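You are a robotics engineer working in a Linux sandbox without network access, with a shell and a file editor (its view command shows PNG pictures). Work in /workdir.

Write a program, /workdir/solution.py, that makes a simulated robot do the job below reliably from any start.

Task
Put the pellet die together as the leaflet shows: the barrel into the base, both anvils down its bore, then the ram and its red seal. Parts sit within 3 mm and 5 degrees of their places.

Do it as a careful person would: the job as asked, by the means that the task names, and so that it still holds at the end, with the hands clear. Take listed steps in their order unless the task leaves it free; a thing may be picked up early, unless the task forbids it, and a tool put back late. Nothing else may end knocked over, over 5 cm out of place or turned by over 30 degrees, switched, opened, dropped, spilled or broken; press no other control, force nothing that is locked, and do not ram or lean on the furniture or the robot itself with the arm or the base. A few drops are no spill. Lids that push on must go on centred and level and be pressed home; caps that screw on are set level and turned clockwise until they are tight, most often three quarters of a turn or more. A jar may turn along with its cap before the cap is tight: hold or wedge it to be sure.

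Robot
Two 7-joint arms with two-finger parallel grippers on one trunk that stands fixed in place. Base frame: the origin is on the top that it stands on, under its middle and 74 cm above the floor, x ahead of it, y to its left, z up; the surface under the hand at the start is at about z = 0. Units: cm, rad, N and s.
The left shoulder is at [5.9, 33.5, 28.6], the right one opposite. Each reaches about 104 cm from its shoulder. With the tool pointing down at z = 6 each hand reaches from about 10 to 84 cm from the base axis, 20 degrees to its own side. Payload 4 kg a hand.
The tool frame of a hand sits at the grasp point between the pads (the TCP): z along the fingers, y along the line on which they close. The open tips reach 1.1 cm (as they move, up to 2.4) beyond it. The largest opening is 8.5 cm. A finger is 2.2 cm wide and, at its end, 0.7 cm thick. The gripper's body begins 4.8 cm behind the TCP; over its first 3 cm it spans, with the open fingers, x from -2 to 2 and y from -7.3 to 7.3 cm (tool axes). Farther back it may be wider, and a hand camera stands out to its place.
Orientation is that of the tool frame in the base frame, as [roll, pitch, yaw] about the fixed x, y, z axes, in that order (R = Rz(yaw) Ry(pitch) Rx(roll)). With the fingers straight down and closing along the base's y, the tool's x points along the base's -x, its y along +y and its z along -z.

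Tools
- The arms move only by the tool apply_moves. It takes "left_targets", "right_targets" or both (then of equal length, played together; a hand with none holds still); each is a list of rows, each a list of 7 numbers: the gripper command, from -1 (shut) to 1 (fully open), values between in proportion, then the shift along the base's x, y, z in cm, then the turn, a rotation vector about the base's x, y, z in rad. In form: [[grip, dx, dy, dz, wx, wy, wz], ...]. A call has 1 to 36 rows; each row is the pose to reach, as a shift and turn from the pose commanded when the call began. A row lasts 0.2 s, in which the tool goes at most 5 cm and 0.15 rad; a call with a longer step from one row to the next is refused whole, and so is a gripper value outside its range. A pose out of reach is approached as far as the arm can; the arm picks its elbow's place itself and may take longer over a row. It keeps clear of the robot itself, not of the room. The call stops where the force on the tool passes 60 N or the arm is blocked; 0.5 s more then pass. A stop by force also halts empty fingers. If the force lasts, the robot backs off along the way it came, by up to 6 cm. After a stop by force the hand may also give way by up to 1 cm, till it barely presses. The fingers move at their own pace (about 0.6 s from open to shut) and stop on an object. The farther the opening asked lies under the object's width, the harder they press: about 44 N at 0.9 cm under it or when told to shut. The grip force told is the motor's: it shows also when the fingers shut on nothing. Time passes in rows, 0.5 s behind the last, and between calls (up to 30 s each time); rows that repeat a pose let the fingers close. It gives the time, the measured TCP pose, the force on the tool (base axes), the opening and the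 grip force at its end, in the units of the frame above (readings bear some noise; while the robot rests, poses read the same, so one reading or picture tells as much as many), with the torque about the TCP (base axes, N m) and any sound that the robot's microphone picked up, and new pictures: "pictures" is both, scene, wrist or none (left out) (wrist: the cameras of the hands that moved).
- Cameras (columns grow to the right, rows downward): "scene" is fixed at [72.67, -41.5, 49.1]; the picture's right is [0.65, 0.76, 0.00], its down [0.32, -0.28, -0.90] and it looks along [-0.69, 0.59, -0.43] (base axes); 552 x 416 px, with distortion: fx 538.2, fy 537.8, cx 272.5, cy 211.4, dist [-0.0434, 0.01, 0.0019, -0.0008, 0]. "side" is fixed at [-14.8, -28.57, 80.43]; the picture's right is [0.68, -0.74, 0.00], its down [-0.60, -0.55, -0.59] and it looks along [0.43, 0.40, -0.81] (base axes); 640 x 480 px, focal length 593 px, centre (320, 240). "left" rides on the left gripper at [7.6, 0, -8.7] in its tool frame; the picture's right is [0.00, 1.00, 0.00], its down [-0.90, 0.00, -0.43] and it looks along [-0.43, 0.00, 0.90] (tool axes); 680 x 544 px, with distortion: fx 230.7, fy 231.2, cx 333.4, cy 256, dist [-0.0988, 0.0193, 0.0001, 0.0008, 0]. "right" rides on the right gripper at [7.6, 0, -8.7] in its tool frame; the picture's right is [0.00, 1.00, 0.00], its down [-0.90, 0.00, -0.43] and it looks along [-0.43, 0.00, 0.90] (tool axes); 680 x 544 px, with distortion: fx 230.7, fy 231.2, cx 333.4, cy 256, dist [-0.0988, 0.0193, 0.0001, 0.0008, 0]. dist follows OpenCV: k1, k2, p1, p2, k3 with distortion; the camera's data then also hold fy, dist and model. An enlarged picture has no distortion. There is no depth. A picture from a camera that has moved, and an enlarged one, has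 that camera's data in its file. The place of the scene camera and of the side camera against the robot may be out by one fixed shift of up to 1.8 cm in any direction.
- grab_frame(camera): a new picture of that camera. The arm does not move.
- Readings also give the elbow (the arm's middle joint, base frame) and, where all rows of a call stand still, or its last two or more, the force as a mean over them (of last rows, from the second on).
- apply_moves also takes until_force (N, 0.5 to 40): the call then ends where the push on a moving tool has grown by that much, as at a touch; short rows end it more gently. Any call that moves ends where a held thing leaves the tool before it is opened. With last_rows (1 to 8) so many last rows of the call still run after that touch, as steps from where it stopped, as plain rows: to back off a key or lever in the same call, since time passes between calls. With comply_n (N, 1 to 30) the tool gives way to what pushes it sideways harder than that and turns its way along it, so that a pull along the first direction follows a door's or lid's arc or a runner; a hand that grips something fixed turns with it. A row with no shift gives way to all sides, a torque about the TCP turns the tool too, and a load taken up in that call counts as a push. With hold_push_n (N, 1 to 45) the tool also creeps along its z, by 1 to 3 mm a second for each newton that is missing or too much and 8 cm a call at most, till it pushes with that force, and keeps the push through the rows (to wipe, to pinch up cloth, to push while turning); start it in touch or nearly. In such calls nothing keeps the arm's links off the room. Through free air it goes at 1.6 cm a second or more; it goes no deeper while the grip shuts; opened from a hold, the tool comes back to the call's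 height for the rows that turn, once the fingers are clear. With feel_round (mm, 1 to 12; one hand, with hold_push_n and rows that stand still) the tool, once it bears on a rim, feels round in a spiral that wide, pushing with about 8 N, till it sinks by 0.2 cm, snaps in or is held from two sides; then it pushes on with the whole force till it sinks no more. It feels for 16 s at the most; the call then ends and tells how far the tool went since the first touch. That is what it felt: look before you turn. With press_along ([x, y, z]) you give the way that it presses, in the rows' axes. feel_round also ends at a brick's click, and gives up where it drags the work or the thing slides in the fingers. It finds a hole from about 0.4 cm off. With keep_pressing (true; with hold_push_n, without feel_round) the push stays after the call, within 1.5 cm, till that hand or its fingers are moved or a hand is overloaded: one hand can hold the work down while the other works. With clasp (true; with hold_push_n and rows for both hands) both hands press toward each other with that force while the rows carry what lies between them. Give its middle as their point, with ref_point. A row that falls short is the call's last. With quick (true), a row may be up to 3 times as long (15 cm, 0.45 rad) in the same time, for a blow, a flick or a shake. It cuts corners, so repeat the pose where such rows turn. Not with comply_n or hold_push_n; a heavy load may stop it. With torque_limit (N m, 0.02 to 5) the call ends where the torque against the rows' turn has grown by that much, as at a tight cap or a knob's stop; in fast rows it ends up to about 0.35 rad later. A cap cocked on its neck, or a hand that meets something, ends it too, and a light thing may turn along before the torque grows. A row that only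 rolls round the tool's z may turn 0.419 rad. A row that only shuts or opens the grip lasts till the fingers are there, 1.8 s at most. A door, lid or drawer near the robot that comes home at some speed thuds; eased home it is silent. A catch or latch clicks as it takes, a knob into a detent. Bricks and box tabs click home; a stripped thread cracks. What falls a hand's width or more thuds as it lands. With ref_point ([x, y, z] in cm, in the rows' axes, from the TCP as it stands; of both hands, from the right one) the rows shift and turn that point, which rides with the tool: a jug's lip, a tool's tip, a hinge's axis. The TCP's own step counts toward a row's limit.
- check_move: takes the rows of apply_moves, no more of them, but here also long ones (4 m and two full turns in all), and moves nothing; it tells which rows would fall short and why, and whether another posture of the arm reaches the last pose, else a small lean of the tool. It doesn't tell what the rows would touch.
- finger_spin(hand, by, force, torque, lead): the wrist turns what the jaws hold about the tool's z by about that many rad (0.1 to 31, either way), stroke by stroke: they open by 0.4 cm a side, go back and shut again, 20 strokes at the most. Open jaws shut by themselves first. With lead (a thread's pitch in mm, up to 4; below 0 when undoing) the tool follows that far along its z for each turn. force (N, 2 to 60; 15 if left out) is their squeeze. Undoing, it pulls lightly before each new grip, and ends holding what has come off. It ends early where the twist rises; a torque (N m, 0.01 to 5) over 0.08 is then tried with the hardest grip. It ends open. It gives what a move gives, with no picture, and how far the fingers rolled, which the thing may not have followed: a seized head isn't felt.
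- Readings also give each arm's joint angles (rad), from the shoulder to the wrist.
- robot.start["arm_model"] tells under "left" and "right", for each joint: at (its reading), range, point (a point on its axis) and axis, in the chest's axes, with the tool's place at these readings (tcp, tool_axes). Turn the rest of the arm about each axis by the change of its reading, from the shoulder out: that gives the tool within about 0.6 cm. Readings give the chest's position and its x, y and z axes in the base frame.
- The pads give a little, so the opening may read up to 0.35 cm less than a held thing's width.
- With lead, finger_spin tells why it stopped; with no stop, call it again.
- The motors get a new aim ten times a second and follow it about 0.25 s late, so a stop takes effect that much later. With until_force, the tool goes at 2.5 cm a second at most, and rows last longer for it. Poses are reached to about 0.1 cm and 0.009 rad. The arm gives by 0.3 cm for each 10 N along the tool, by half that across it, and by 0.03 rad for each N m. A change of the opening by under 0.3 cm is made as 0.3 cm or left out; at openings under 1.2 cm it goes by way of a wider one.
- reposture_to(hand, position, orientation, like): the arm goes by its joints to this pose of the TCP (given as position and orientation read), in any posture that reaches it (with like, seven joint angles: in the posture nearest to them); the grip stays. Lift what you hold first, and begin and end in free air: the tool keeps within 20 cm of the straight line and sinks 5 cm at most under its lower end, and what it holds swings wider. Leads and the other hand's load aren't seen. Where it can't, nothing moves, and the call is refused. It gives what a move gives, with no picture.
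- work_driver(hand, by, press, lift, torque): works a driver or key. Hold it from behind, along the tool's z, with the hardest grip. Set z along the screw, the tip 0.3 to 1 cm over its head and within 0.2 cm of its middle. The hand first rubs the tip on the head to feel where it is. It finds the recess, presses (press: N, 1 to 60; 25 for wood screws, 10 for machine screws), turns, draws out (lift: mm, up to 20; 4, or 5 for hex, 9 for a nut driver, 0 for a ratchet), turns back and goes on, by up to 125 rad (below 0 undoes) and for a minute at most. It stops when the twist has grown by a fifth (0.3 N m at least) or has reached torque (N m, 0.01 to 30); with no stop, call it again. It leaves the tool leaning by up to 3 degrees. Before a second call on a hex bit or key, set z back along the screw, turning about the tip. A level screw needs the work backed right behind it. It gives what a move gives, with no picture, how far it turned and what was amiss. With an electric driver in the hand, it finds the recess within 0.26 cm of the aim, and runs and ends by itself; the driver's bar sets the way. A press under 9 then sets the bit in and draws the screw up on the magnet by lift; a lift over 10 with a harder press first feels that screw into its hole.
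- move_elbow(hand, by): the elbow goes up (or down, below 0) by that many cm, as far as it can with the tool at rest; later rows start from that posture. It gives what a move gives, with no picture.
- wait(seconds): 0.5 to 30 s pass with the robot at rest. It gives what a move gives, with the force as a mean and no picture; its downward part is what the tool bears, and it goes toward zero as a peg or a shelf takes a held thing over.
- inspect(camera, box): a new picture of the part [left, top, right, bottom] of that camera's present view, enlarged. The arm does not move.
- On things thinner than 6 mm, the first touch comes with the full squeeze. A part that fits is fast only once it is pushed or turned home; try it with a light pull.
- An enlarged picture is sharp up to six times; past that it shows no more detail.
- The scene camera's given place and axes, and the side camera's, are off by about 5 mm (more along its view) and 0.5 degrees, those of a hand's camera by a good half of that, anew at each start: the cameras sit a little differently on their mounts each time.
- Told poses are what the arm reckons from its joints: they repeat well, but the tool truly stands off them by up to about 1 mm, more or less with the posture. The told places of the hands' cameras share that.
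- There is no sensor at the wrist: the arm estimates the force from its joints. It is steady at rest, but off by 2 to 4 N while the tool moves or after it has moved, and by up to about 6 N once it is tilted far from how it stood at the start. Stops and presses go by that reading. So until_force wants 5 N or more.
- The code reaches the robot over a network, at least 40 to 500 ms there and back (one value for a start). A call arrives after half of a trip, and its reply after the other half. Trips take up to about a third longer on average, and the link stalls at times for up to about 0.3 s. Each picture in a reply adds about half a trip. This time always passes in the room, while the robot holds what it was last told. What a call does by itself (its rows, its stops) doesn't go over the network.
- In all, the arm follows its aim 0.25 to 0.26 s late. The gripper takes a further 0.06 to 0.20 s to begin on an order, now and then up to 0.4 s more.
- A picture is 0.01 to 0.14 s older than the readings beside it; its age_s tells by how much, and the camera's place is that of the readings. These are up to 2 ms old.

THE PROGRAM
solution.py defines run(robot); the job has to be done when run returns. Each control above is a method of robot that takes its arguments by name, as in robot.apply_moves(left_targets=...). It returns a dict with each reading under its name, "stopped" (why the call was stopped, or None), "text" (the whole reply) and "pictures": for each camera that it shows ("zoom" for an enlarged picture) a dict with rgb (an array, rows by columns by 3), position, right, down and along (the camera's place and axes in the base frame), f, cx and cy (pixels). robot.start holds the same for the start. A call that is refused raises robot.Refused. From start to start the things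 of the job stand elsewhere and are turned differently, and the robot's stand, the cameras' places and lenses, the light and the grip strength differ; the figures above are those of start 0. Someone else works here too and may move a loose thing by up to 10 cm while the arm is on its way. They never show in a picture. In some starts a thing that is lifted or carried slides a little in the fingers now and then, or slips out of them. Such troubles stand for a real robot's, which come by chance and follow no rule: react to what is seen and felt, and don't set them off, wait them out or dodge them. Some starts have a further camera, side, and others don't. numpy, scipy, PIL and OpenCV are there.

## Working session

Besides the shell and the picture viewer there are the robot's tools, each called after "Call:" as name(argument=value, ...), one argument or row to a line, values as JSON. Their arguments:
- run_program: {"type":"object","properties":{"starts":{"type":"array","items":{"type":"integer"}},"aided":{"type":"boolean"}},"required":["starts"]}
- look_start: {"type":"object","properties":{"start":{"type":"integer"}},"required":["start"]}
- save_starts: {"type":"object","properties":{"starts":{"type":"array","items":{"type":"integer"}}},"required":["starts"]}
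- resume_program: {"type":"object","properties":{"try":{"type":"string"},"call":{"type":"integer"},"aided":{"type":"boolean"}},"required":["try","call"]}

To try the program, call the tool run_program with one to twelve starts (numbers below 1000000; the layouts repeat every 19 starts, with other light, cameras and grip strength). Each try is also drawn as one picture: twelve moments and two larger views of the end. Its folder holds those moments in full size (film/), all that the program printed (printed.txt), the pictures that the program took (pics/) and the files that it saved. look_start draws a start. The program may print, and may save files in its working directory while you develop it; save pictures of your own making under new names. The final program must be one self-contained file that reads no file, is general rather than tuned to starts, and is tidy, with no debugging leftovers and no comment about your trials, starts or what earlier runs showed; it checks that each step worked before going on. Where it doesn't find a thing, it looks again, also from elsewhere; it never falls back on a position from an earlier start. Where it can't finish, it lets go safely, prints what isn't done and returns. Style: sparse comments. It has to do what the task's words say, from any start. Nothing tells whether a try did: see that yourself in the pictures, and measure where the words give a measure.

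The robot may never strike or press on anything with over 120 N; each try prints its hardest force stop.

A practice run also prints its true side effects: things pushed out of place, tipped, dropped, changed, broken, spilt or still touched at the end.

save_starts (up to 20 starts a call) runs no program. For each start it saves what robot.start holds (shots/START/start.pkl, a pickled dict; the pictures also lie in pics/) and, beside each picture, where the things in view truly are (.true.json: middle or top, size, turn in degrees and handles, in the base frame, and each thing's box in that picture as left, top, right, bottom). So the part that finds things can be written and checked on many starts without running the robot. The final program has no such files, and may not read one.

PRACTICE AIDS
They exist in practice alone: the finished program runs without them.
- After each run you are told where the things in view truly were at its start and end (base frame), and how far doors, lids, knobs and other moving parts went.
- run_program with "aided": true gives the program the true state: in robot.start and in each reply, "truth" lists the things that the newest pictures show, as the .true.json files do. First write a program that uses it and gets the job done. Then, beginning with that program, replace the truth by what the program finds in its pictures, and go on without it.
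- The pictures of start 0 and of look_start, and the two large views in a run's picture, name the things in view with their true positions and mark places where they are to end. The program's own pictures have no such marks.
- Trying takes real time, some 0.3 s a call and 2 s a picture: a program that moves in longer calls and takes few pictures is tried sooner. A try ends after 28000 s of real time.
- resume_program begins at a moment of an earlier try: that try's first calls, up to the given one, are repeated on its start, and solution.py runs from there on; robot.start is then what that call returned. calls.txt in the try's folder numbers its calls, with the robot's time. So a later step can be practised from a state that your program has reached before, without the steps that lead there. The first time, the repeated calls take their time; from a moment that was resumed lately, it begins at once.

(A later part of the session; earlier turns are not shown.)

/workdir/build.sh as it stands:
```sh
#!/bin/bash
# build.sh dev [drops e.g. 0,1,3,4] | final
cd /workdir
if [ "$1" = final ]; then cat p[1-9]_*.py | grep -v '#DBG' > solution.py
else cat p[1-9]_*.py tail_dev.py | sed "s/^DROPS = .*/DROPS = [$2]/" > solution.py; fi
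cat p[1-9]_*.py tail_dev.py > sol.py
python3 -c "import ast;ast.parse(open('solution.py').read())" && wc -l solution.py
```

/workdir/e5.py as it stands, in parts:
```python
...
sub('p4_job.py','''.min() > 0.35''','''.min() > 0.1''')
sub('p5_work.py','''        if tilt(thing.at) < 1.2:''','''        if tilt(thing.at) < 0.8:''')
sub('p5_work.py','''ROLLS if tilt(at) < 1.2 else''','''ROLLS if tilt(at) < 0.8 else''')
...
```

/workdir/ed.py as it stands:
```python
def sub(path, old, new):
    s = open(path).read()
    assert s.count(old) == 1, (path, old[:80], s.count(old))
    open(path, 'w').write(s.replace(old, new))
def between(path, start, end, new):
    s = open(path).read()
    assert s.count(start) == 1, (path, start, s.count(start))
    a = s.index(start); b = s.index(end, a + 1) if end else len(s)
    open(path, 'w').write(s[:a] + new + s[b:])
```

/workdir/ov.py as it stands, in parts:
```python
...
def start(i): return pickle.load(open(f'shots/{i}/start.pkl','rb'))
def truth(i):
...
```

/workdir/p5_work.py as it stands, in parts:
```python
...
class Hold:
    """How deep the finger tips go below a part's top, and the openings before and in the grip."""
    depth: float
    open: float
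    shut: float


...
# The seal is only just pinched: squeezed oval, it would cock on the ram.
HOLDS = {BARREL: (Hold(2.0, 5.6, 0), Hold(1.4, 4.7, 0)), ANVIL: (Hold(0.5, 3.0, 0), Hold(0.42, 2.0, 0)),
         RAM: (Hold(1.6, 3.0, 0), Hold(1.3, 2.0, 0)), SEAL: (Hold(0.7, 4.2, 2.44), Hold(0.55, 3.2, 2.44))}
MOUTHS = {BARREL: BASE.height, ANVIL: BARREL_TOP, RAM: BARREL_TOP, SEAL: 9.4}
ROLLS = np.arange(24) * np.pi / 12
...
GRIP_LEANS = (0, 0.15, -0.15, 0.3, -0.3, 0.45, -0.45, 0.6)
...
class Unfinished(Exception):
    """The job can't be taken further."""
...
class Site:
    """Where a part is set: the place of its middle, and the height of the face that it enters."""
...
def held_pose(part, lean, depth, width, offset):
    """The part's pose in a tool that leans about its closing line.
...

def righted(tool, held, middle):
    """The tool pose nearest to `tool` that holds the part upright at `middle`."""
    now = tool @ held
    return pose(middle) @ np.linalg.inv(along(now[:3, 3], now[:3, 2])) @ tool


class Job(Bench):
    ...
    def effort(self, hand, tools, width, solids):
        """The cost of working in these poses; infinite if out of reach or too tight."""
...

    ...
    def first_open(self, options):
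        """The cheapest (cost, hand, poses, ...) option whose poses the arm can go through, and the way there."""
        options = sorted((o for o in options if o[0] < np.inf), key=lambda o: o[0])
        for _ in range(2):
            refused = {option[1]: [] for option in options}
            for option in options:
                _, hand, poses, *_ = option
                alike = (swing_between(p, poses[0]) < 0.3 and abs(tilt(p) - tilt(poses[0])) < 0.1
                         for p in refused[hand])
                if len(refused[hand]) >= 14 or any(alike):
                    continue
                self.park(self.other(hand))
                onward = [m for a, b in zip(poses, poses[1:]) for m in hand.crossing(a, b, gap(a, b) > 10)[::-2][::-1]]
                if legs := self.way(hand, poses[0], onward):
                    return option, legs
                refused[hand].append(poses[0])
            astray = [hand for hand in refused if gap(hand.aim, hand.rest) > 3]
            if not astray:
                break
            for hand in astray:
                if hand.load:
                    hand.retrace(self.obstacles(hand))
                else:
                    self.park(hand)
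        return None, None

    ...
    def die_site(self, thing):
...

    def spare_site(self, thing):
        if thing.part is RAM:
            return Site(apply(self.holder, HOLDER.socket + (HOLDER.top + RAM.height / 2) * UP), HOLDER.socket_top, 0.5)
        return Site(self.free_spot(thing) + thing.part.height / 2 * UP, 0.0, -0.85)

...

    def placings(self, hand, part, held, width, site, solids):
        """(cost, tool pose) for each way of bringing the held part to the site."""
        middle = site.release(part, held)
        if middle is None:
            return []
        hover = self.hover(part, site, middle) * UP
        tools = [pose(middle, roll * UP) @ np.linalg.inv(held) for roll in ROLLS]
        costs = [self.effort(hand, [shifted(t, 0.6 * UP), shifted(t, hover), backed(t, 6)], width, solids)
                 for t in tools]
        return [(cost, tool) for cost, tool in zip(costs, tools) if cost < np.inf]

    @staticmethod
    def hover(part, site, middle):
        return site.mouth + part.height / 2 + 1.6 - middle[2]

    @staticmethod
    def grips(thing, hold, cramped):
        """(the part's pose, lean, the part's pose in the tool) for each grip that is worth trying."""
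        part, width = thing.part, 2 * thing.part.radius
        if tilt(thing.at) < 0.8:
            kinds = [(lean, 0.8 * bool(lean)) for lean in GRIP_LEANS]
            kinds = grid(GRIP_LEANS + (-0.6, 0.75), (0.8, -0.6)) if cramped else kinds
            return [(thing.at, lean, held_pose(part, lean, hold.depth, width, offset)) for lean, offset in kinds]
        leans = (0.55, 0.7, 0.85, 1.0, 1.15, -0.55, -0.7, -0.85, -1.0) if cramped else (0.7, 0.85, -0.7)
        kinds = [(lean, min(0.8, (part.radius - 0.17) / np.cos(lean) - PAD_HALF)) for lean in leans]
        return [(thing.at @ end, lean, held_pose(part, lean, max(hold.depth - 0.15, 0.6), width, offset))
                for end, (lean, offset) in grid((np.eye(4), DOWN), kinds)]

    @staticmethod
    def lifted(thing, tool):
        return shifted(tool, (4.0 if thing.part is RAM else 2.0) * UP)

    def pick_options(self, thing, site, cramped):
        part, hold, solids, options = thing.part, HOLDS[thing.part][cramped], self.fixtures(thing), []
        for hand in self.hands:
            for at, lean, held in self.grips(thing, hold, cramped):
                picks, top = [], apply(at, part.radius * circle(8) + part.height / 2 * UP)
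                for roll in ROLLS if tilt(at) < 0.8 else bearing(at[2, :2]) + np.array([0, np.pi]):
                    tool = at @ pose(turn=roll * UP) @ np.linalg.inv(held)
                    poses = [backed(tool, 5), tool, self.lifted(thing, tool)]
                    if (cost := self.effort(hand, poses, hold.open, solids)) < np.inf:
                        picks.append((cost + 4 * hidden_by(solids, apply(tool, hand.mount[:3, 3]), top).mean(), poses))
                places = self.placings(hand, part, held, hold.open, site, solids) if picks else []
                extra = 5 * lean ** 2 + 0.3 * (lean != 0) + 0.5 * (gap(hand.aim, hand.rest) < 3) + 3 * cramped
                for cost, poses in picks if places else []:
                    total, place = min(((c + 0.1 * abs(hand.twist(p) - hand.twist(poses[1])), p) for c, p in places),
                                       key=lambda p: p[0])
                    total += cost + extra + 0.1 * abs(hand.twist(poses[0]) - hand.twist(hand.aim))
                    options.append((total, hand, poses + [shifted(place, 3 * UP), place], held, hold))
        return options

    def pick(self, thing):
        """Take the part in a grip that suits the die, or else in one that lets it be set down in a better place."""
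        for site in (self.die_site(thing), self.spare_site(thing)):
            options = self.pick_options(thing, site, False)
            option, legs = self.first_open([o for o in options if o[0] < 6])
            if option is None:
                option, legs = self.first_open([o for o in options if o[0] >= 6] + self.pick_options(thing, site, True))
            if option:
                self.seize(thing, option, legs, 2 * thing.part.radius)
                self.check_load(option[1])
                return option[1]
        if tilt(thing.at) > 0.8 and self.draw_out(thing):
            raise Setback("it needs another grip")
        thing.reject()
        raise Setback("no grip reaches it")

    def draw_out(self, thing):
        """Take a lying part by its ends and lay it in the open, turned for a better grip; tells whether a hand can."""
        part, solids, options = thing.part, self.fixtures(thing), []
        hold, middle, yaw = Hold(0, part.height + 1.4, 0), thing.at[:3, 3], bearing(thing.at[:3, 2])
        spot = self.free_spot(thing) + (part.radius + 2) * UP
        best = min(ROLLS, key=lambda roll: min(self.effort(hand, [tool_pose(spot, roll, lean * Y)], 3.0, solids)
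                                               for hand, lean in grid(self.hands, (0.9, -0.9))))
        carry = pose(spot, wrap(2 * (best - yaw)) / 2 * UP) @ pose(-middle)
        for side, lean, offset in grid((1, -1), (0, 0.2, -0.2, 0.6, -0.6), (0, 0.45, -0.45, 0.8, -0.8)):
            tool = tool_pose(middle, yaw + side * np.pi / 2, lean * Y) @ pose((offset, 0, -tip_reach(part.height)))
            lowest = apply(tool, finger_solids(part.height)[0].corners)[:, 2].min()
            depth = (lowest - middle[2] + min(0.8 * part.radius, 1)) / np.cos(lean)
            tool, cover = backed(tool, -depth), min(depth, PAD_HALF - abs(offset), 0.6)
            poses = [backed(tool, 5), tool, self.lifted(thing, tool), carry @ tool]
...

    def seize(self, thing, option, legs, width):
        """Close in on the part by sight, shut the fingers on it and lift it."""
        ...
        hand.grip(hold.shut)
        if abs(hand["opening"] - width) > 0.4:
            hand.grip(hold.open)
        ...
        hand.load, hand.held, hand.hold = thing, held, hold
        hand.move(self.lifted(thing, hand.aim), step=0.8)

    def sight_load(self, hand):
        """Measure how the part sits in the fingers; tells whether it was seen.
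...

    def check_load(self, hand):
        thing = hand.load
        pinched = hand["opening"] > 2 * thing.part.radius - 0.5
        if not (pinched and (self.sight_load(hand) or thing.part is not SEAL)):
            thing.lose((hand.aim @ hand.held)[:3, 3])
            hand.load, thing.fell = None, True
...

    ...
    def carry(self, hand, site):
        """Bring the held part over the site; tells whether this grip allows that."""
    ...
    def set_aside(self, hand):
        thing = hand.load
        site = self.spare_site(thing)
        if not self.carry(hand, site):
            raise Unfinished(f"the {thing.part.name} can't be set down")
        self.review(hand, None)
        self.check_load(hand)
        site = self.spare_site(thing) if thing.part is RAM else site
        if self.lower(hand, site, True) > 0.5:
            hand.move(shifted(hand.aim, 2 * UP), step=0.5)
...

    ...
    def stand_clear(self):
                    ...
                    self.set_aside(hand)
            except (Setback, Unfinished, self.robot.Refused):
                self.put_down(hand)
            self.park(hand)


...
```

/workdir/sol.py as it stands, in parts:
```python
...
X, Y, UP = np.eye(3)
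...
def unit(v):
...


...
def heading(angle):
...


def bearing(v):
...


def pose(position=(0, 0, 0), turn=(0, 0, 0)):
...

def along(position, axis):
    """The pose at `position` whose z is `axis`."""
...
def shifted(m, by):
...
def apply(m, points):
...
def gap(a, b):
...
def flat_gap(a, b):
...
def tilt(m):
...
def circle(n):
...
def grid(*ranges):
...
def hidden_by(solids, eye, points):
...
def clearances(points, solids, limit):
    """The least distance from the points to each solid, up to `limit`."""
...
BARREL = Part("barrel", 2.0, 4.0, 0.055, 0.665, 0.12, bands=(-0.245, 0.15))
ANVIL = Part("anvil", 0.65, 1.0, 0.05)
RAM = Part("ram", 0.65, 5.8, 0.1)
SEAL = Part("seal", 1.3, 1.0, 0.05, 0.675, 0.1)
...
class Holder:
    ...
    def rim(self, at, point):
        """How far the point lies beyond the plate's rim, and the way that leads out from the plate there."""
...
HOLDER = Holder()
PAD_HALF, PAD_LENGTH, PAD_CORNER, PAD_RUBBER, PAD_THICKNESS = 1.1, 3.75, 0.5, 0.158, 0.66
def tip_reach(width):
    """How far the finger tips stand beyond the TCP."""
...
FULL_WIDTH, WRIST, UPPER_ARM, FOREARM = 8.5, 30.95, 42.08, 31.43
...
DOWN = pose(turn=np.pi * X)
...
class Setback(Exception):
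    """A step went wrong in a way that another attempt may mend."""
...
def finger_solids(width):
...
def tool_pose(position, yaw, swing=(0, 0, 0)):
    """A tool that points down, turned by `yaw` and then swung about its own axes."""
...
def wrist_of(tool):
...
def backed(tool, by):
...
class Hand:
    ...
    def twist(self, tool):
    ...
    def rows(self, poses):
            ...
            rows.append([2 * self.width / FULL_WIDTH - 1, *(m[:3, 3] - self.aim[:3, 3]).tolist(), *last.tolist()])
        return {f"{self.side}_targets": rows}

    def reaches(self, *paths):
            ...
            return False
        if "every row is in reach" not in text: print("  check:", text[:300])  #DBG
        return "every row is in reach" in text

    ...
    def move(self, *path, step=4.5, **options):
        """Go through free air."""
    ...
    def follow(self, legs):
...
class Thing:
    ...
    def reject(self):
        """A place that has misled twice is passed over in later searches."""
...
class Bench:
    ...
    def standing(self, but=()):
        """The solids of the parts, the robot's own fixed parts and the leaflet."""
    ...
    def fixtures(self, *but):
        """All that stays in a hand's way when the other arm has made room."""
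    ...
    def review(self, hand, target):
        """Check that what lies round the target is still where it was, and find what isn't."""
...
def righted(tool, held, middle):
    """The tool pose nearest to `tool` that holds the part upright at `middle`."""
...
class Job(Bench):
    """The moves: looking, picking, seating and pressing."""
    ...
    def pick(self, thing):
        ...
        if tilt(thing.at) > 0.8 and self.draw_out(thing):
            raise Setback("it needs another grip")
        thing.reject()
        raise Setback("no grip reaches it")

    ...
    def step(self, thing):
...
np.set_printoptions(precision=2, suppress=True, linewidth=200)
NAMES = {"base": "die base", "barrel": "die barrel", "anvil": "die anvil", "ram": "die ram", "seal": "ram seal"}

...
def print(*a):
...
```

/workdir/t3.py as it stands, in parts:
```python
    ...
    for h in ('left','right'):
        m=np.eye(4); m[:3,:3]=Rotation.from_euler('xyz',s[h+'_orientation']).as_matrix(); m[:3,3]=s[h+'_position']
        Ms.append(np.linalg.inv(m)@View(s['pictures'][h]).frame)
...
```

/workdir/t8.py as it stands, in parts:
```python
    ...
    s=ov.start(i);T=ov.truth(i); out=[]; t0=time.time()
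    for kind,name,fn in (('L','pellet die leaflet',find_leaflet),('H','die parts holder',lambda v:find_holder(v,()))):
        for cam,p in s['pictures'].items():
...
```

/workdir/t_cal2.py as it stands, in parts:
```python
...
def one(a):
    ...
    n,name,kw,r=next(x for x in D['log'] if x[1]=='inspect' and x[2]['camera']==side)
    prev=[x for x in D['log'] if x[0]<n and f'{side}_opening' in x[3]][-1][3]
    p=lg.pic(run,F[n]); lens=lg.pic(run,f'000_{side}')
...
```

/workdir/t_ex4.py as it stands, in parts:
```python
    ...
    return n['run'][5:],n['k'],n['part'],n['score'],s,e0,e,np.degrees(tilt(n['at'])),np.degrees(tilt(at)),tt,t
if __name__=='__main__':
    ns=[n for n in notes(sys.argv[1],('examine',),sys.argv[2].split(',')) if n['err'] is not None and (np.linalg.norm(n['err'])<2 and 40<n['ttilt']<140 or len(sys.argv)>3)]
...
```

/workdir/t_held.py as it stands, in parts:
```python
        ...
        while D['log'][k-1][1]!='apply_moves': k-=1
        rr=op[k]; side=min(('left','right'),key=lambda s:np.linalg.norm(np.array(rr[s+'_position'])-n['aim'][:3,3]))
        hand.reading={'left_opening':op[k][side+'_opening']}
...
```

View /workdir/v/a.jpg

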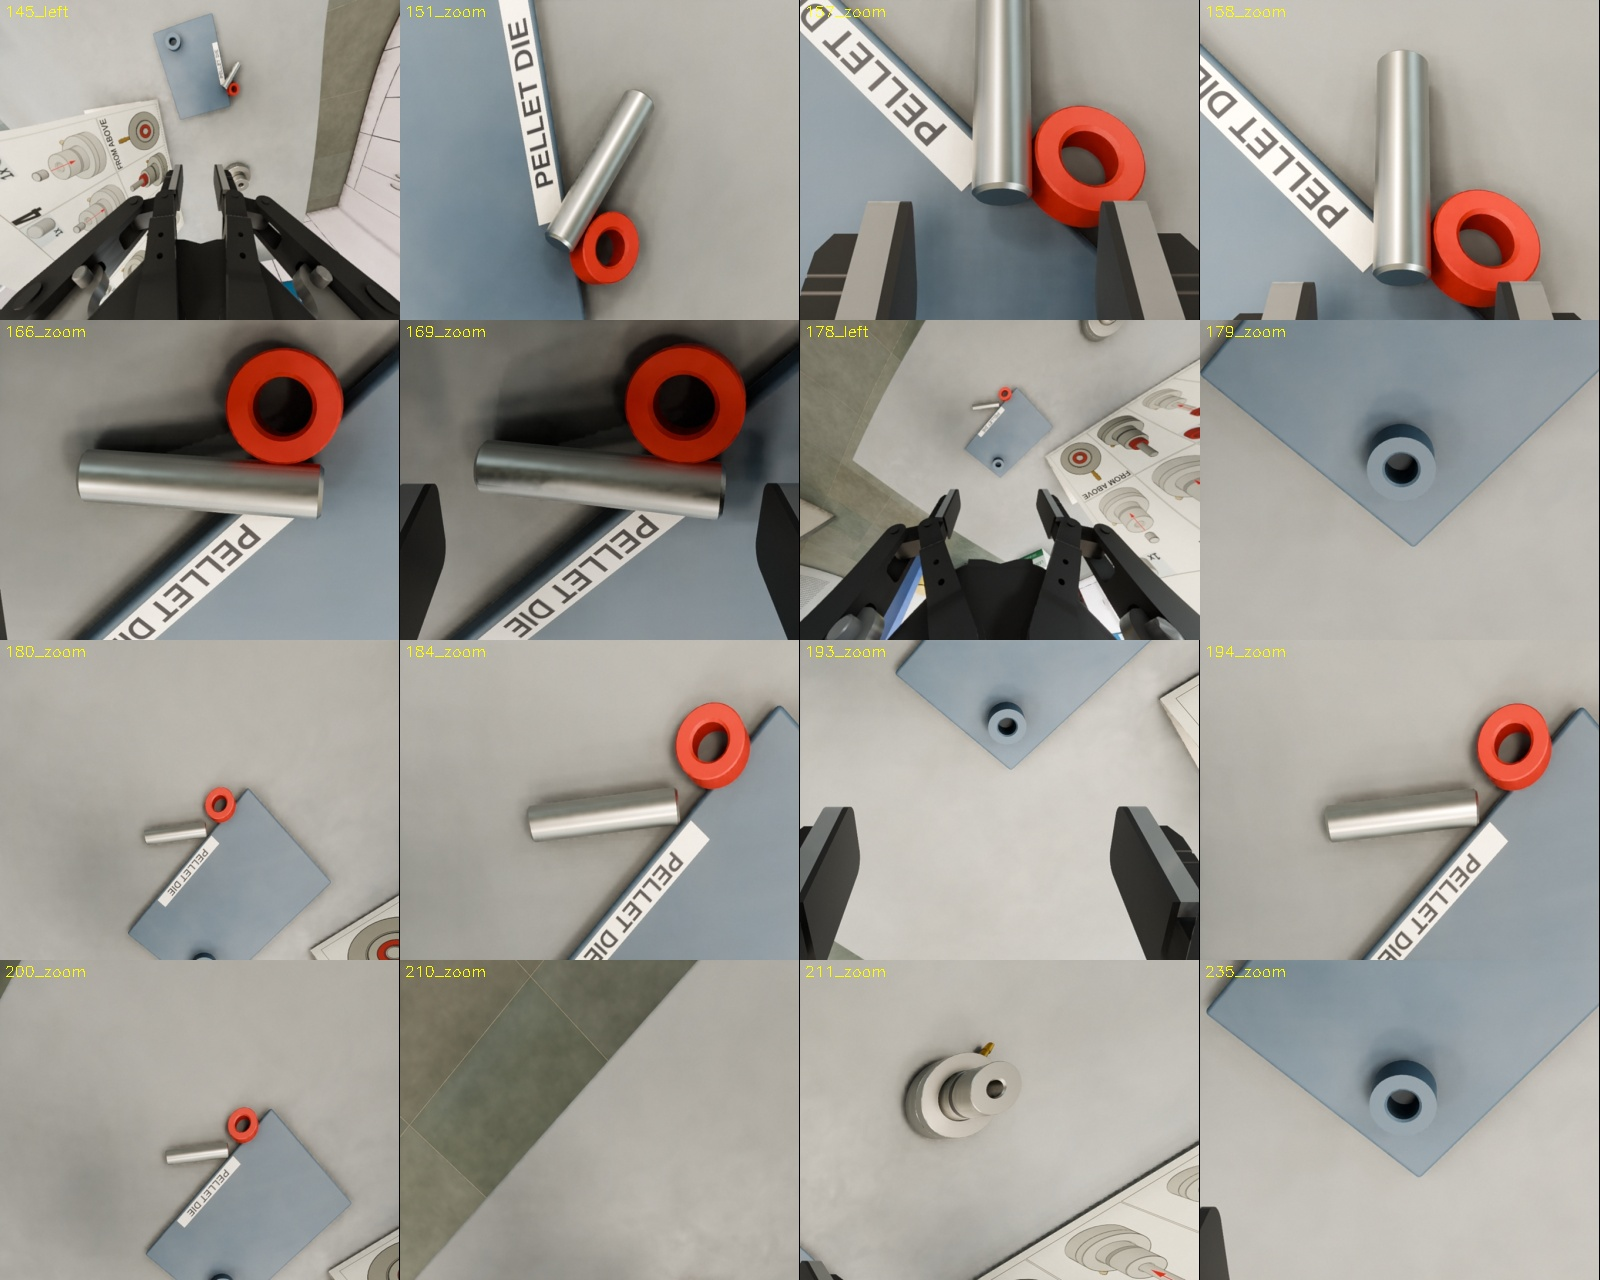

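```bash
cd /workdir && cp p*.py bak/ && cp solution.py bak/final_028.py && cat > kin.py <<'E'
# kin.py: kinematic Monte-Carlo of the recovery planner (no pictures, no physics)
import sys,time,pickle,numpy as np,ov,sol
from sol import *
from builtins import print
class Fake:
    class Refused(Exception): pass
    def __init__(s,start):
        s.start=start; s.r={k:v for k,v in start.items()}; s.r['stopped']=None; s.r['text']=''
    def check_move(s,**k): return dict(text='every row is in reach')
    def put(s,side,m):
        h=s.job.hands[side=='right']; s.r=dict(s.r)
        s.r[side+'_position']=m[:3,3].copy(); s.r[side+'_orientation']=Rotation.from_matrix(m[:3,:3]).as_euler('xyz')
        span=wrist_of(m)-h.shoulder; L=np.clip(np.linalg.norm(span),12,73); out=unit(span); lift=unit(UP-out*out[2])
        a=(UPPER_ARM**2-FOREARM**2+L**2)/(2*L); s.r[side+'_elbow']=h.shoulder+a*out+np.sqrt(max(UPPER_ARM**2-a*a,0))*lift
        return s.r
    def apply_moves(s,**k):
        side='left' if 'left_targets' in k else 'right'; h=s.job.hands[side=='right']; row=k[side+'_targets'][-1]
        m=pose(turn=row[4:])@shifted(h.aim,-h.aim[:3,3]); m[:3,3]=h.aim[:3,3]+row[1:4]
        r=s.put(side,m); w=(row[0]+1)/2*8.5
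        r[side+'_opening']=max(w,s.width); return r
    def reposture_to(s,hand,position,orientation,like): return s.put(hand,pose(position,Rotation.from_euler('xyz',orientation).as_rotvec()))
def tpose(t,z=None):
    c=np.array(t['centre'],float)
    if z is not None: c[2]=z
    return pose(c,np.radians(t['yaw'])*UP)
def make(layout,seated):
    T=ov.truth(layout); r=Fake(ov.start(layout)); j=Job(r); r.job=j; r.width=0
    if not all(k in T for k in ('die base','die parts holder','pellet die leaflet')): return None
    b=T['die base'][0]; j.nipple=heading(np.radians(b['yaw'])+np.pi/2); j.base.at=pose(np.array(b['centre'])-j.nipple)
    j.holder=tpose(T['die parts holder'][0],0); j.leaflet=tpose(T['pellet die leaflet'][0],0)
    an=T.get('die anvil',[])+[None]*2
    for t,x in zip(j.pieces,[T.get('die barrel',[None])[0],an[0],an[1],T.get('die ram',[None])[0],T.get('ram seal',[None])[0]]):
        t.at=None if x is None else pose(x['centre'])
    for t in j.pieces[:seated]: t.seated=True
    for h in j.hands: h.aim=h.rest; h.reading=r.put(h.side,h.rest); h.mount_score=1
    return j
def drop(j,t,rng,standing=False):
    a=(j.holder if t.at is None else t.at)[:3,3]; b=j.base.at[:3,3]; part=t.part
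    solids=j.fixtures(t)[1:]
    def free(at):
        pts=apply(at,part.flank); return clearances(pts,solids,1).min()>0.0
    while True:
        p=a+(b-a)*rng.random()+rng.normal(0,4,3); out,_=HOLDER.rim(j.holder,p)
        fl=HOLDER.top if out<0 else 0
        p[2]=fl+(part.height/2 if standing else part.radius)+0.001
        at=along(p,UP if standing else heading(rng.uniform(0,6.28)))
        if not free(at): continue
        if not standing and rng.random()<0.5:
            way=np.cross(UP,at[:3,2])
            for _ in range(int(rng.uniform(0,80))):
                n=shifted(at,0.1*way)
                if not free(n) or (HOLDER.rim(j.holder,n[:3,3])[0]<0)!=(out<0): break
                at=n
        return at
def play(j,t,at,verbose=False):
    r=j.robot; true=[at]; steps=[]
    j.review=lambda *a:None; j.track_die=lambda h:None; j.sight_load=lambda h:True
    def examine(h,th,g=None): return True
    j.examine=examine
    def find(ts,**k):
        if t.at is None: t.at=true[0]
        return True
    j.find=find; j.confirm=lambda h,th:setattr(th,'seated',True); j.fell_in=lambda th:False
    seize,release=j.seize,j.release
    def s(th,o,legs,w):
        r.width=w; steps.append(f"{o[1].side[0]}{'E' if w!=2*th.part.radius else 'F'}{tilt(o[2][1]):.1f}/{o[0]:.0f}"); seize(th,o,legs,w)
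    def rel(h):
        r.width=0; release(h); a=t.at
        if not t.entered:
            fl=HOLDER.top if HOLDER.rim(j.holder,a[:3,3])[0]<0 else 0
            if tilt(a)>0.8: a=along((*a[:2,3],fl+t.part.radius),unit(a[:3,2]*[1,1,0]))
            else: a=pose((*a[:2,3],fl+t.part.height/2))
            steps.append(f"->({a[0,3]:.0f},{a[1,3]:.0f}){'L' if tilt(a)>.8 else 'U'}")
        t.at=true[0]=a
    def put_down(h):
        if h.load: h.move(shifted(h.aim,(t.part.radius-(h.aim@h.held)[2,3])*UP)); rel(h)
    j.seize,j.release,j.put_down=s,rel,put_down
    j.lower=lambda h,site,feel:(h.move(righted(h.aim,h.held,site.release(h.load.part,h.held))),0.0)[1]
    t.at,t.fell=at,True
    for n in range(5):
        try: j.step(t)
        except Setback as e:
            if 'another grip' not in str(e): steps.append(str(e)[:18])
            if steps[-2:]==['no grip reaches it']*2: break
        except Unfinished as e: steps.append('UNF '+str(e)); break
        if t.seated: break
    return t.seated,steps
if __name__=='__main__':
    sol.print=lambda *a:None
    seeds=eval(sys.argv[1]); kinds=eval(sys.argv[2]) if len(sys.argv)>2 else [0,1,2,3,3]; bad=n=0
    for seed in seeds:
        rng=np.random.default_rng(seed); k=kinds[seed//19%len(kinds)]; j=make(seed%19,k%10)
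        if j is None: continue
        t=j.pieces[k%10]; at=drop(j,t,rng,k>=10 or k==4); t0=time.process_time(); ok,steps=play(j,t,at); n+=1; bad+=not ok
        print(seed,'L%d'%(seed%19),t.part.name,at[:3,3].round(1),'%.0f'%np.degrees(bearing(at[:3,2])),'ok  ' if ok else 'FAIL',' '.join(steps),'%.0fs'%(time.process_time()-t0),flush=True)
    print('failed',bad,'of',n)
E
./build.sh dev >/dev/null; export OMP_NUM_THREADS=1 OPENBLAS_NUM_THREADS=1; (timeout 550 python3 kin.py "range(0,95,2)" > v/k0.txt 2>&1 & timeout 550 python3 kin.py "range(1,95,2)" > v/k1.txt 2>&1; wait); sort -n v/k0.txt v/k1.txt
```

```text
0 L0 barrel [22.5 15.5  2. ] -24 ok   rF0.6/11 0s
failed 2 of 43
failed 4 of 42
1 L1 barrel [11.3  2.3  2. ] 112 ok   rF0.2/1 ->(24,4)L rF0.6/12 1s
2 L2 barrel [22.3  1.3  2.8] -144 ok   lF0.7/8 1s
3 L3 barrel [ 7.4 -2.7  2. ] 34 ok   lF0.9/8 1s
4 L4 barrel [13.1 -0.5  2. ] -164 ok   lF0.7/8 1s
5 L5 barrel [12.5 19.   2. ] 19 ok   rF0.9/6 0s
6 L6 barrel [18.5 -8.6  2.8] -117 ok   lF0.7/9 1s
7 L7 barrel [14.  13.2  2. ] 108 ok   rF0.7/8 0s
8 L8 barrel [23.6 -5.2  2.8] -47 ok   rF0.9/7 1s
9 L9 barrel [24.3  3.7  2. ] -102 ok   lF0.4/13 3s
10 L10 barrel [51.9 13.2  2.8] -16 ok   lF0.0/0 ->(41,3)L lF0.9/6 1s
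13 L13 barrel [36.4  1.2  2. ] 28 ok   lF0.9/6 0s
14 L14 barrel [19.1  5.   2. ] -129 ok   lF0.7/9 1s
15 L15 barrel [26.7  6.   2. ] -154 ok   lF0.6/12 0s
16 L16 barrel [51.1  7.7  2. ] -136 ok   lF0.0/4 ->(39,-0)L rF0.9/6 6s
17 L17 barrel [12.6 14.1  2. ] 6 ok   rF0.9/7 0s
18 L18 barrel [12.1 -1.9  2. ] -11 ok   rF0.7/7 0s
19 L0 anvil [24.   2.8  0.7] 112 ok   rF0.9/9 ->(26,5)U rF0.0/1 2s
20 L1 anvil [24.1  1.4  0.7] 147 FAIL lE0.0/4 ->(24,4)L rE0.0/4 ->(24,4)L rE0.0/4 ->(24,4)L rE0.0/4 ->(24,4)L rE0.0/4 ->(24,4)L 2s
21 L2 anvil [26.   4.9  1.5] -133 ok   lF0.7/10 ->(28,12)U rF0.0/2 2s
22 L3 anvil [27.6 20.7  0.7] -160 ok   lF0.6/19 ->(28,4)U lF0.0/2 2s
23 L4 anvil [22.1  1.6  0.7] -125 ok   lF0.6/17 ->(28,1)U lF0.0/1 2s
24 L5 anvil [19.6 -4.4  1.5] -157 ok   lF0.7/10 ->(26,12)U rF0.0/2 2s
25 L6 anvil [10.9 -2.7  1.5] 1 ok   rF0.7/10 ->(18,5)U rF0.0/2 2s
26 L7 anvil [-0.3 14.   0.7] -67 ok   rE0.0/4 ->(22,11)L rF0.9/8 ->(22,11)U rF0.0/2 2s
27 L8 anvil [ 7.4 -8.7  0.7] 109 FAIL no grip reaches it no grip reaches it 1s
28 L9 anvil [23.5  8.5  0.7] 18 ok   rE0.0/10 ->(18,4)L rF0.9/8 ->(18,4)U rF0.0/1 3s
29 L10 anvil [48.9  5.3  0.7] 46 ok   rF0.7/14 ->(45,3)U rF0.0/1 3s
32 L13 anvil [55.6  8.5  1.5] -113 ok   lF0.9/12 ->(45,5)U lF0.0/1 3s
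33 L14 anvil [20.3  2.9  0.7] -148 ok   lF0.7/18 ->(18,7)U rF0.0/2 2s
34 L15 anvil [18.9  3.4  1.5] 174 ok   rF0.7/10 ->(29,13)U rF0.0/1 3s
35 L16 anvil [34.8 14.6  1.5] 35 ok   lF0.7/10 ->(39,-0)U lF0.0/1 3s
36 L17 anvil [18.9 -7.7  1.5] -114 ok   lF0.9/9 ->(22,10)U rF0.0/2 2s
37 L18 anvil [11.6 -6.4  0.7] 115 ok   lE0.2/11 ->(28,2)L lF0.9/8 ->(28,2)U lF0.0/1 3s
38 L0 anvil [15.7 -3.1  1.5] -60 ok   lE0.0/12 ->(26,5)L rF0.9/9 ->(26,5)U rF0.0/1 3s
39 L1 anvil [13.7 -4.8  1.5] -152 FAIL lE0.0/5 ->(24,4)L rE0.0/4 ->(24,4)L rE0.0/4 ->(24,4)L rE0.0/4 ->(24,4)L rE0.0/4 ->(24,4)L 2s
40 L2 anvil [11.6  7.9  0.7] -112 ok   lE0.2/8 ->(28,12)L rF0.9/9 ->(28,12)U rF0.0/1 2s
41 L3 anvil [ 18.2 -10.5   1.5] -136 ok   lF0.9/9 ->(28,4)U lF0.0/2 2s
42 L4 anvil [13.7  5.3  0.7] 34 ok   lF0.7/19 ->(28,1)U lF0.0/1 2s
43 L5 anvil [19.7  1.6  0.7] -149 FAIL no grip reaches it no grip reaches it 1s
44 L6 anvil [  6.4 -15.9   0.7] 58 ok   lF0.7/16 ->(18,5)U rF0.0/2 2s
45 L7 anvil [9.7 8.3 0.7] -176 ok   rF0.7/10 ->(22,11)U rF0.0/2 2s
46 L8 anvil [30.8 13.5  0.7] -24 ok   lE0.2/11 ->(31,5)L rF0.9/9 ->(31,5)U rF0.0/1 3s
47 L9 anvil [  8.8 -10.8   0.7] 64 ok   lE0.0/4 ->(18,4)L rF0.9/9 ->(18,4)U rF0.0/1 3s
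48 L10 anvil [61.4  8.6  0.7] -125 ok   lE0.2/8 ->(45,3)L rF0.9/9 ->(45,3)U rF0.0/1 3s
51 L13 anvil [57.5 15.6  1.5] 177 ok   lF0.9/10 ->(45,5)U lF0.0/1 3s
52 L14 anvil [19.   2.5  0.7] -162 ok   rE0.0/4 ->(18,7)L rF0.9/8 ->(18,7)U rF0.0/1 3s
53 L15 anvil [  6.7 -10.5   0.7] 38 ok   lE0.0/5 ->(29,13)L rF0.9/9 ->(29,13)U rF0.0/1 4s
54 L16 anvil [27.  30.1  0.7] 31 ok   lF0.6/15 ->(39,-0)U lF0.0/1 5s
55 L17 anvil [ 3.7 17.1  0.7] 177 ok   rF0.9/9 ->(22,10)U rF0.0/2 2s
56 L18 anvil [  7.  -23.6   0.7] -54 FAIL no grip reaches it no grip reaches it 0s
57 L0 ram [ 14.  -15.3   1.5] 121 ok   rF1.0/14 0s
58 L1 ram [ 21.4 -12.9   1.5] -27 ok   rF0.7/10 0s
59 L2 ram [27.5 16.4  0.7] 67 ok   lF0.9/8 0s
60 L3 ram [21.7 -3.8  1.5] -49 ok   rF0.9/8 0s
61 L4 ram [ 23.2 -11.9   1.5] 156 ok   rF0.7/9 1s
62 L5 ram [13.1  6.3  0.7] -111 ok   rE0.0/2 ->(26,12)L rF0.9/10 1s
63 L6 ram [18.6 -4.9  1.5] 137 ok   rF0.9/9 0s
64 L7 ram [14.7 13.7  0.7] -51 ok   rF0.9/8 0s
65 L8 ram [ 22.3 -10.3   1.5] 100 ok   rF0.6/14 2s
66 L9 ram [21.4  8.5  0.7] -55 ok   rF1.0/12 0s
67 L10 ram [53.   6.1  1.5] -145 ok   rF0.9/6 0s
70 L13 ram [53.6 14.4  1.5] -94 ok   lF0.9/9 1s
71 L14 ram [21.  -6.4  1.5] 73 ok   lF0.9/9 1s
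72 L15 ram [23.1  8.8  0.7] 61 ok   lF0.9/9 0s
73 L16 ram [39.   7.8  0.7] 12 ok   rF0.7/15 1s
74 L17 ram [17.9  7.8  0.7] -14 ok   rF0.7/17 1s
75 L18 ram [ 23.4 -13.6   1.5] -24 ok   lF0.6/15 0s
76 L0 ram [23.1 14.5  0.7] 28 ok   lF0.6/15 0s
77 L1 ram [23.2  5.9  0.7] -47 ok   rF0.4/20 0s
78 L2 ram [23.4  2.7  1.5] 134 ok   rF0.9/9 0s
79 L3 ram [ 15.3 -11.1   1.5] 40 ok   lF0.9/8 0s
80 L4 ram [21.7 -4.5  0.7] -149 ok   lF0.6/15 1s
81 L5 ram [23.  -1.3  1.5] 160 ok   rF0.9/9 0s
82 L6 ram [13.3 12.8  0.7] 147 ok   rF0.4/26 3s
83 L7 ram [ 9.  -5.4  1.5] 123 FAIL no grip reaches it no grip reaches it 5s
84 L8 ram [22.8 -4.1  1.5] -96 ok   lF0.4/18 2s
85 L9 ram [ 19.  -20.1   1.5] -43 ok   rF0.9/10 0s
86 L10 ram [46.8  5.4  0.7] 133 ok   rF0.7/9 1s
89 L13 ram [52.5 10.5  1.5] -166 ok   rF0.9/8 1s
90 L14 ram [25.5 -5.5  1.5] -109 ok   lF0.4/19 2s
91 L15 ram [25.2 -6.8  1.5] -60 ok   rF0.9/9 1s
92 L16 ram [34.9  2.2  0.7] 14 ok   lF0.4/18 2s
93 L17 ram [12.9 -6.2  1.5] 12 ok   rF0.6/15 0s
94 L18 ram [ 21.5 -18.2   1.5] 119 ok   rF0.7/11 1s
```

```bash
cd /workdir && python3 - <<'E'
from ed import sub, between
P='p5_work.py'
s=open(P).read()
a=s.index("    def spare_site(self, thing):"); b=s.index("    def placings(self")
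s=s[:a]+'''    def socket_site(self):
        return Site(apply(self.holder, HOLDER.socket + (HOLDER.top + RAM.height / 2) * UP), HOLDER.socket_top, 0.5)

    def spare_sites(self, thing):
        if thing.part is RAM:
            return [self.socket_site()]
        return [Site(spot + thing.part.height / 2 * UP, 0.0, -0.85) for spot in self.free_spots(thing)]

    def free_spots(self, thing):
        """Places on the table with room round them, which both arms reach; the best first."""
        solids = self.standing([thing]) + list(HOLDER.solids(self.holder))
        ends = self.base.at[:3, 3] * [1, 1, 0], self.holder[:3, 3] * [1, 1, 0]
        offsets = [0 * X, *4 * circle(6), *8 * circle(10), *12 * circle(14)]
        ranked, spots = [], []
        for t, offset in grid((0.2, 0.5, 0.8), offsets):
            spot = t * ends[0] + (1 - t) * ends[1] + offset
            room = clearances(spot + np.outer((0.5, 10), UP), solids, 7).min()
            strain = sum(min(h.strain(tool_pose(spot, bearing(spot - h.shoulder))), 2) for h in self.hands)
            ranked.append((strain - room + np.linalg.norm(offset) / 6, room, spot))
        for _, room, spot in sorted(ranked, key=lambda r: r[0]):
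            if room > thing.part.extent + 1 and all(np.linalg.norm(spot - other) > 5 for other in spots):
                spots.append(spot)
        return spots[:6]

'''+s[b:]
a=s.index("    @staticmethod\n    def grips("); b=s.index("    def seize(self")
s=s[:a]+'''    @staticmethod
    def grips(part, lying, cramped):
        """(lean, the part's pose in the tool) for each grip in which the part can be set upright."""
        depth = HOLDS[part][cramped].depth
        if lying:
            leans = (0.55, 0.7, 0.85, 1.0, 1.15, -0.55, -0.7, -0.85, -1.0) if cramped else (0.7, 0.85, -0.7)
            kinds = [(lean, min(0.8, (part.radius - 0.17) / np.cos(lean) - PAD_HALF)) for lean in leans]
            depth = max(depth - 0.15, 0.6)
        elif cramped:
            kinds = grid(GRIP_LEANS + (-0.6, 0.75), (0.8, -0.6))
        else:
            kinds = [(lean, 0.8 * bool(lean)) for lean in GRIP_LEANS]
        return [(lean, held_pose(part, lean, depth, 2 * part.radius, offset)) for lean, offset in kinds]

    @staticmethod
    def lifted(part, tool):
        return shifted(tool, (4.0 if part is RAM else 2.0) * UP)

    def takings(self, hand, part, at, held, width, solids):
        """(cost, tool poses) for each way of getting the part into this grip."""
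        turns = grid([at], ROLLS)
        if tilt(at) > 0.8:
            turns = [(end, bearing(end[2, :2]) + roll) for end, roll in grid((at, at @ DOWN), (0, np.pi))]
        ways = []
        for end, roll in turns:
            tool = end @ pose(turn=roll * UP) @ np.linalg.inv(held)
            poses = [backed(tool, 5), tool, self.lifted(part, tool)]
            if (cost := self.effort(hand, poses, width, solids)) < np.inf:
                top = apply(end, part.radius * circle(8) + part.height / 2 * UP)
                ways.append((cost + 4 * hidden_by(solids, apply(tool, hand.mount[:3, 3]), top).mean(), poses))
        return ways

    def pick_options(self, thing, site, cramped):
        part, hold, solids, options = thing.part, HOLDS[thing.part][cramped], self.fixtures(thing), []
        for hand, (lean, held) in grid(self.hands, self.grips(part, tilt(thing.at) > 0.8, cramped)):
            picks = self.takings(hand, part, thing.at, held, hold.open, solids)
            places = self.placings(hand, part, held, hold.open, site, solids) if picks else []
            extra = 5 * lean ** 2 + 0.3 * (lean != 0) + 0.5 * (gap(hand.aim, hand.rest) < 3) + 3 * cramped
            for cost, poses in picks if places else []:
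                total, place = min(((c + 0.1 * abs(hand.twist(p) - hand.twist(poses[1])), p) for c, p in places),
                                   key=lambda p: p[0])
                total += cost + extra + 0.1 * abs(hand.twist(poses[0]) - hand.twist(hand.aim))
                options.append((total, hand, poses + [shifted(place, 3 * UP), place], held, hold))
        return options

    def pick(self, thing):
        """Take the part in a grip that suits the die, or else in one that lets it be set down in a better place."""
        for site in (self.die_site(thing), *self.spare_sites(thing)):
            options = self.pick_options(thing, site, False)
            option, legs = self.first_open([o for o in options if o[0] < 6])
            if option is None:
                option, legs = self.first_open([o for o in options if o[0] >= 6] + self.pick_options(thing, site, True))
            if option:
                self.seize(thing, option, legs)
                self.check_load(option[1])
                return option[1]
        if tilt(thing.at) > 0.8 and self.draw_out(thing):
            raise Setback("it needs another grip")
        thing.reject()
        raise Setback("no grip reaches it")

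    def berths(self, thing):
        """(place, heading) for lying in the open so that the part can be stood up from there; the best first."""
        part, width, solids = thing.part, HOLDS[thing.part][0].open, self.fixtures(thing)
        sites = [self.die_site(thing), *self.spare_sites(thing)]
        grips = [(hand, held) for hand, (_, held) in grid(self.hands, self.grips(part, True, True))
                 if any(self.placings(hand, part, held, width, site, solids) for site in sites)]
        ranked = []
        for spot in self.free_spots(thing):
            lying = [along(spot + part.radius * UP, heading(yaw)) for yaw in ROLLS[:12]]
            costs = np.array([min([40] + [cost + 5 * tilt(held) ** 2 for hand, held in grips
                                          for cost, _ in self.takings(hand, part, at, held, width, solids)])
                              for at in lying])
            spread = costs + (np.roll(costs, 1) + np.roll(costs, -1)) / 4
            if costs.min() < 40:
                ranked.append((spread.min() + 40 * (flat_gap(lying[0], thing.at) < 3), spot, ROLLS[spread.argmin()]))
        return [berth for _, *berth in sorted(ranked, key=lambda r: r[0])]

    def draw_out(self, thing):
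        """Take a lying part from above and lay it in the open, turned for a better grip; tells whether a hand can."""
        part, axis, solids = thing.part, thing.at[:3, 2], self.fixtures(thing)
        here = pose(thing.at[:3, 3], bearing(axis) * UP) @ pose(turn=-np.arcsin(axis[2]) * Y)
        ways = []
        for (flaw, grip, hold), hand in grid(clasps(part), self.hands):
            poses = [backed(here @ grip, 5), here @ grip, self.lifted(part, here @ grip)]
            if self.effort(hand, poses[1:2], hold.span, solids) < np.inf:
                ways.append((flaw + self.effort(hand, poses, hold.open, solids), hand, poses, grip, hold))
        ways = sorted((way for way in ways if way[0] < np.inf), key=lambda way: way[0])[:150]
        for spot, yaw in self.berths(thing) if ways else ():
            options = []
            for (cost, hand, poses, grip, hold), turn in grid(ways, (0, np.pi)):
                goal = pose(spot + (part.radius + 2) * UP, (yaw + turn) * UP) @ grip
                cost += self.effort(hand, [goal, shifted(goal, -1.5 * UP), backed(goal, 4)], hold.open, solids)
                options.append((cost, hand, poses + [goal], np.linalg.inv(poses[1]) @ thing.at, hold))
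            option, legs = self.first_open(options)
            if option:
                _, hand, poses, *_ = option
                try:
                    self.seize(thing, option, legs)
                    hand.follow(self.way(hand, poses[-1]) or [[hand.aim]])
                finally:
                    self.put_down(hand)
                return True
        return False

'''+s[b:]
open(P,'w').write(s)
sub(P,"def seize(self, thing, option, legs, width):","def seize(self, thing, option, legs):")
sub(P,'abs(hand["opening"] - width) > 0.4','abs(hand["opening"] - hold.span) > 0.4')
sub(P,"hand.move(self.lifted(thing, hand.aim), step=0.8)","hand.move(self.lifted(thing.part, hand.aim), step=0.8)")
sub(P,'''    """How deep the finger tips go below a part's top, and the openings before and in the grip."""
    depth: float
    open: float
    shut: float
''','''    """A part's width in the grip, how deep the finger tips go below its top, and the openings that are asked for."""
    span: float
    depth: float
    open: float
    shut: float = 0.0
''')
sub(P,'''HOLDS = {BARREL: (Hold(2.0, 5.6, 0), Hold(1.4, 4.7, 0)), ANVIL: (Hold(0.5, 3.0, 0), Hold(0.42, 2.0, 0)),
         RAM: (Hold(1.6, 3.0, 0), Hold(1.3, 2.0, 0)), SEAL: (Hold(0.7, 4.2, 2.44), Hold(0.55, 3.2, 2.44))}
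''','''HOLDS = {BARREL: (Hold(4.0, 2.0, 5.6), Hold(4.0, 1.4, 4.7)),
         ANVIL: (Hold(1.3, 0.5, 3.0), Hold(1.3, 0.42, 2.0)),
         RAM: (Hold(1.3, 1.6, 3.0), Hold(1.3, 1.3, 2.0)),
         SEAL: (Hold(2.6, 0.7, 4.2, 2.44), Hold(2.6, 0.55, 3.2, 2.44))}
''')
sub(P,'''def righted(tool, held, middle):''','''def clasps(part):
    """(flaw, tool pose, hold) for the grips from above on a part that lies along x, by its flanks or by its ends."""
    r, h = part.radius, part.height / 2
    flanks = [(hold, yaw, h + 0.3, np.outer(np.linspace(0.1 - h, h - 0.1, 21), X))
              for hold, yaw in grid(HOLDS[part], (0, np.pi))]
    ends = [(Hold(2 * h, 0, 2 * h + spare), yaw, 0.8, (r - 0.1) * circle(24)[:, ::-1])
            for spare, yaw in grid((1.4, 0.7), (np.pi / 2, -np.pi / 2))]
    for hold, yaw, stretch, contacts in flanks + ends:
        tip = tip_reach(hold.span)
        for lean, offset, sink in grid((0, 0.25, -0.25, 0.6, -0.6), (0, 0.5, -0.5, 1, -1), (0.8, 0.5, -0.45)):
            tool = tool_pose((0, 0, 0), yaw, lean * Y) @ pose((offset * stretch, 0, -tip))
            lowest = apply(tool, finger_solids(hold.span)[0].corners)[:, 2].min()
            tool = shifted(tool, -(lowest + min(sink * r, 1)) * UP)
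            x, _, z = apply(np.linalg.inv(tool), [0 * X, *contacts]).T
            insets = np.minimum(np.minimum(PAD_HALF - np.abs(x), tip - z), 0.5)
            if insets.max() > 0.2:
                flaw = 2 * abs(lean) + 16 * (0.5 - insets.max()) + 2 * (0.5 - insets[0])
                yield flaw + 2 * (hold.open - hold.span < 1) + 0.4 * hold.span, tool, hold


def righted(tool, held, middle):''')
sub(P,'''    def check_load(self, hand):
        thing = hand.load
        pinched = hand["opening"] > 2 * thing.part.radius - 0.5
        if not (pinched and (self.sight_load(hand) or thing.part is not SEAL)):
''','''    def check_load(self, hand, look=True):
        thing = hand.load
        if hand["opening"] < hand.hold.span - 0.5 or (look and not self.sight_load(hand) and thing.part is SEAL):
''')
sub(P,'''        if hand.load:
            hand.play([shifted(hand.aim, -(hand.aim @ hand.held)[2, 3] * UP)], 0.15, until_force=8)
''','''        if hand.load:
            self.check_load(hand, look=False)
            hand.play([shifted(hand.aim, -(hand.aim @ hand.held)[2, 3] * UP)], 0.15, until_force=8)
''')
sub(P,'''        site = self.spare_site(thing)
        if not self.carry(hand, site):
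            raise Unfinished(f"the {thing.part.name} can't be set down")
        self.review(hand, None)
        self.check_load(hand)
        site = self.spare_site(thing) if thing.part is RAM else site
''','''        site = next((site for site in self.spare_sites(thing) if self.carry(hand, site)), None)
        if site is None:
            raise Unfinished(f"the {thing.part.name} can't be set down")
        self.review(hand, None)
        self.check_load(hand)
        site = self.socket_site() if thing.part is RAM else site
''')
sub(P,'''            except (Setback, Unfinished, self.robot.Refused):
                self.put_down(hand)
''','''            except (Setback, Unfinished, self.robot.Refused):
                with suppress(Setback):
                    self.put_down(hand)
''')
sub('kin.py','''    def s(th,o,legs,w):
        r.width=w; steps.append(f"{o[1].side[0]}{'E' if w!=2*th.part.radius else 'F'}{tilt(o[2][1]):.1f}/{o[0]:.0f}"); seize(th,o,legs,w)''','''    def s(th,o,legs):
        r.width=w=o[4].span; steps.append(f"{o[1].side[0]}{'E' if o[4].depth==0 else 'F'}{tilt(o[2][1]):.1f}/{o[0]:.0f}"); seize(th,o,legs)''')
sub('kin.py','''    if not all(k in T for k in''','''    if layout==11: T.setdefault('die parts holder',[dict(centre=[14.3,-14.6,1.2],yaw=-88)])
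    if not all(k in T for k in''')
E
python3 -c "
import ov
for l in (11,12):
    T=ov.truth(l); print(l,{k:[(t['centre'],t['yaw']) for t in v] for k,v in T.items()})"; grep -h "holder (" runs/014_start12/log.txt runs/*start12/log.txt runs/*start31/log.txt runs/*start50/log.txt 2>/dev/null | tail -3
```

```text
11 {'die base': [([10.4, 10.4, 1.2], 135.0)], 'die barrel': [([15.5, -9.3, 2.8], -88.0)], 'die anvil': [([21.9, -15.1, 0.5], 131.0), ([4.8, -22.0, 0.5], -34.0)], 'die ram': [([16.6, -20.7, 3.7], -88.0)], 'ram seal': [([13.4, -24.5, 1.0], 11.0)], 'pellet die leaflet': [([36.8, 7.6, 13.3], -89.0)], 'lens wipe box': [([59.0, -41.0, 3.5], -97.0)]}
12 {'die base': [([6.3, -9.1, 1.2], 40.0)], 'die barrel': [([7.8, 10.6, 2.5], 10.0)], 'die anvil': [([23.0, 13.3, 1.3], 111.0), ([28.1, 3.8, 0.5], -19.0)], 'die ram': [([18.7, 13.7, 3.7], 42.0)], 'ram seal': [([14.5, -0.5, 1.3], -115.0)]}
200  447s    holder (16.0,7.5,43) 0.67 leaflet (-21.2,8.7,39) 6.0
222  491s    holder (15.9,7.4,42) 0.56 leaflet (-21.2,8.7,39) 6.0
228  527s    holder (16.0,7.4,43) 0.65 leaflet (-21.2,8.7,39) 6.0
```

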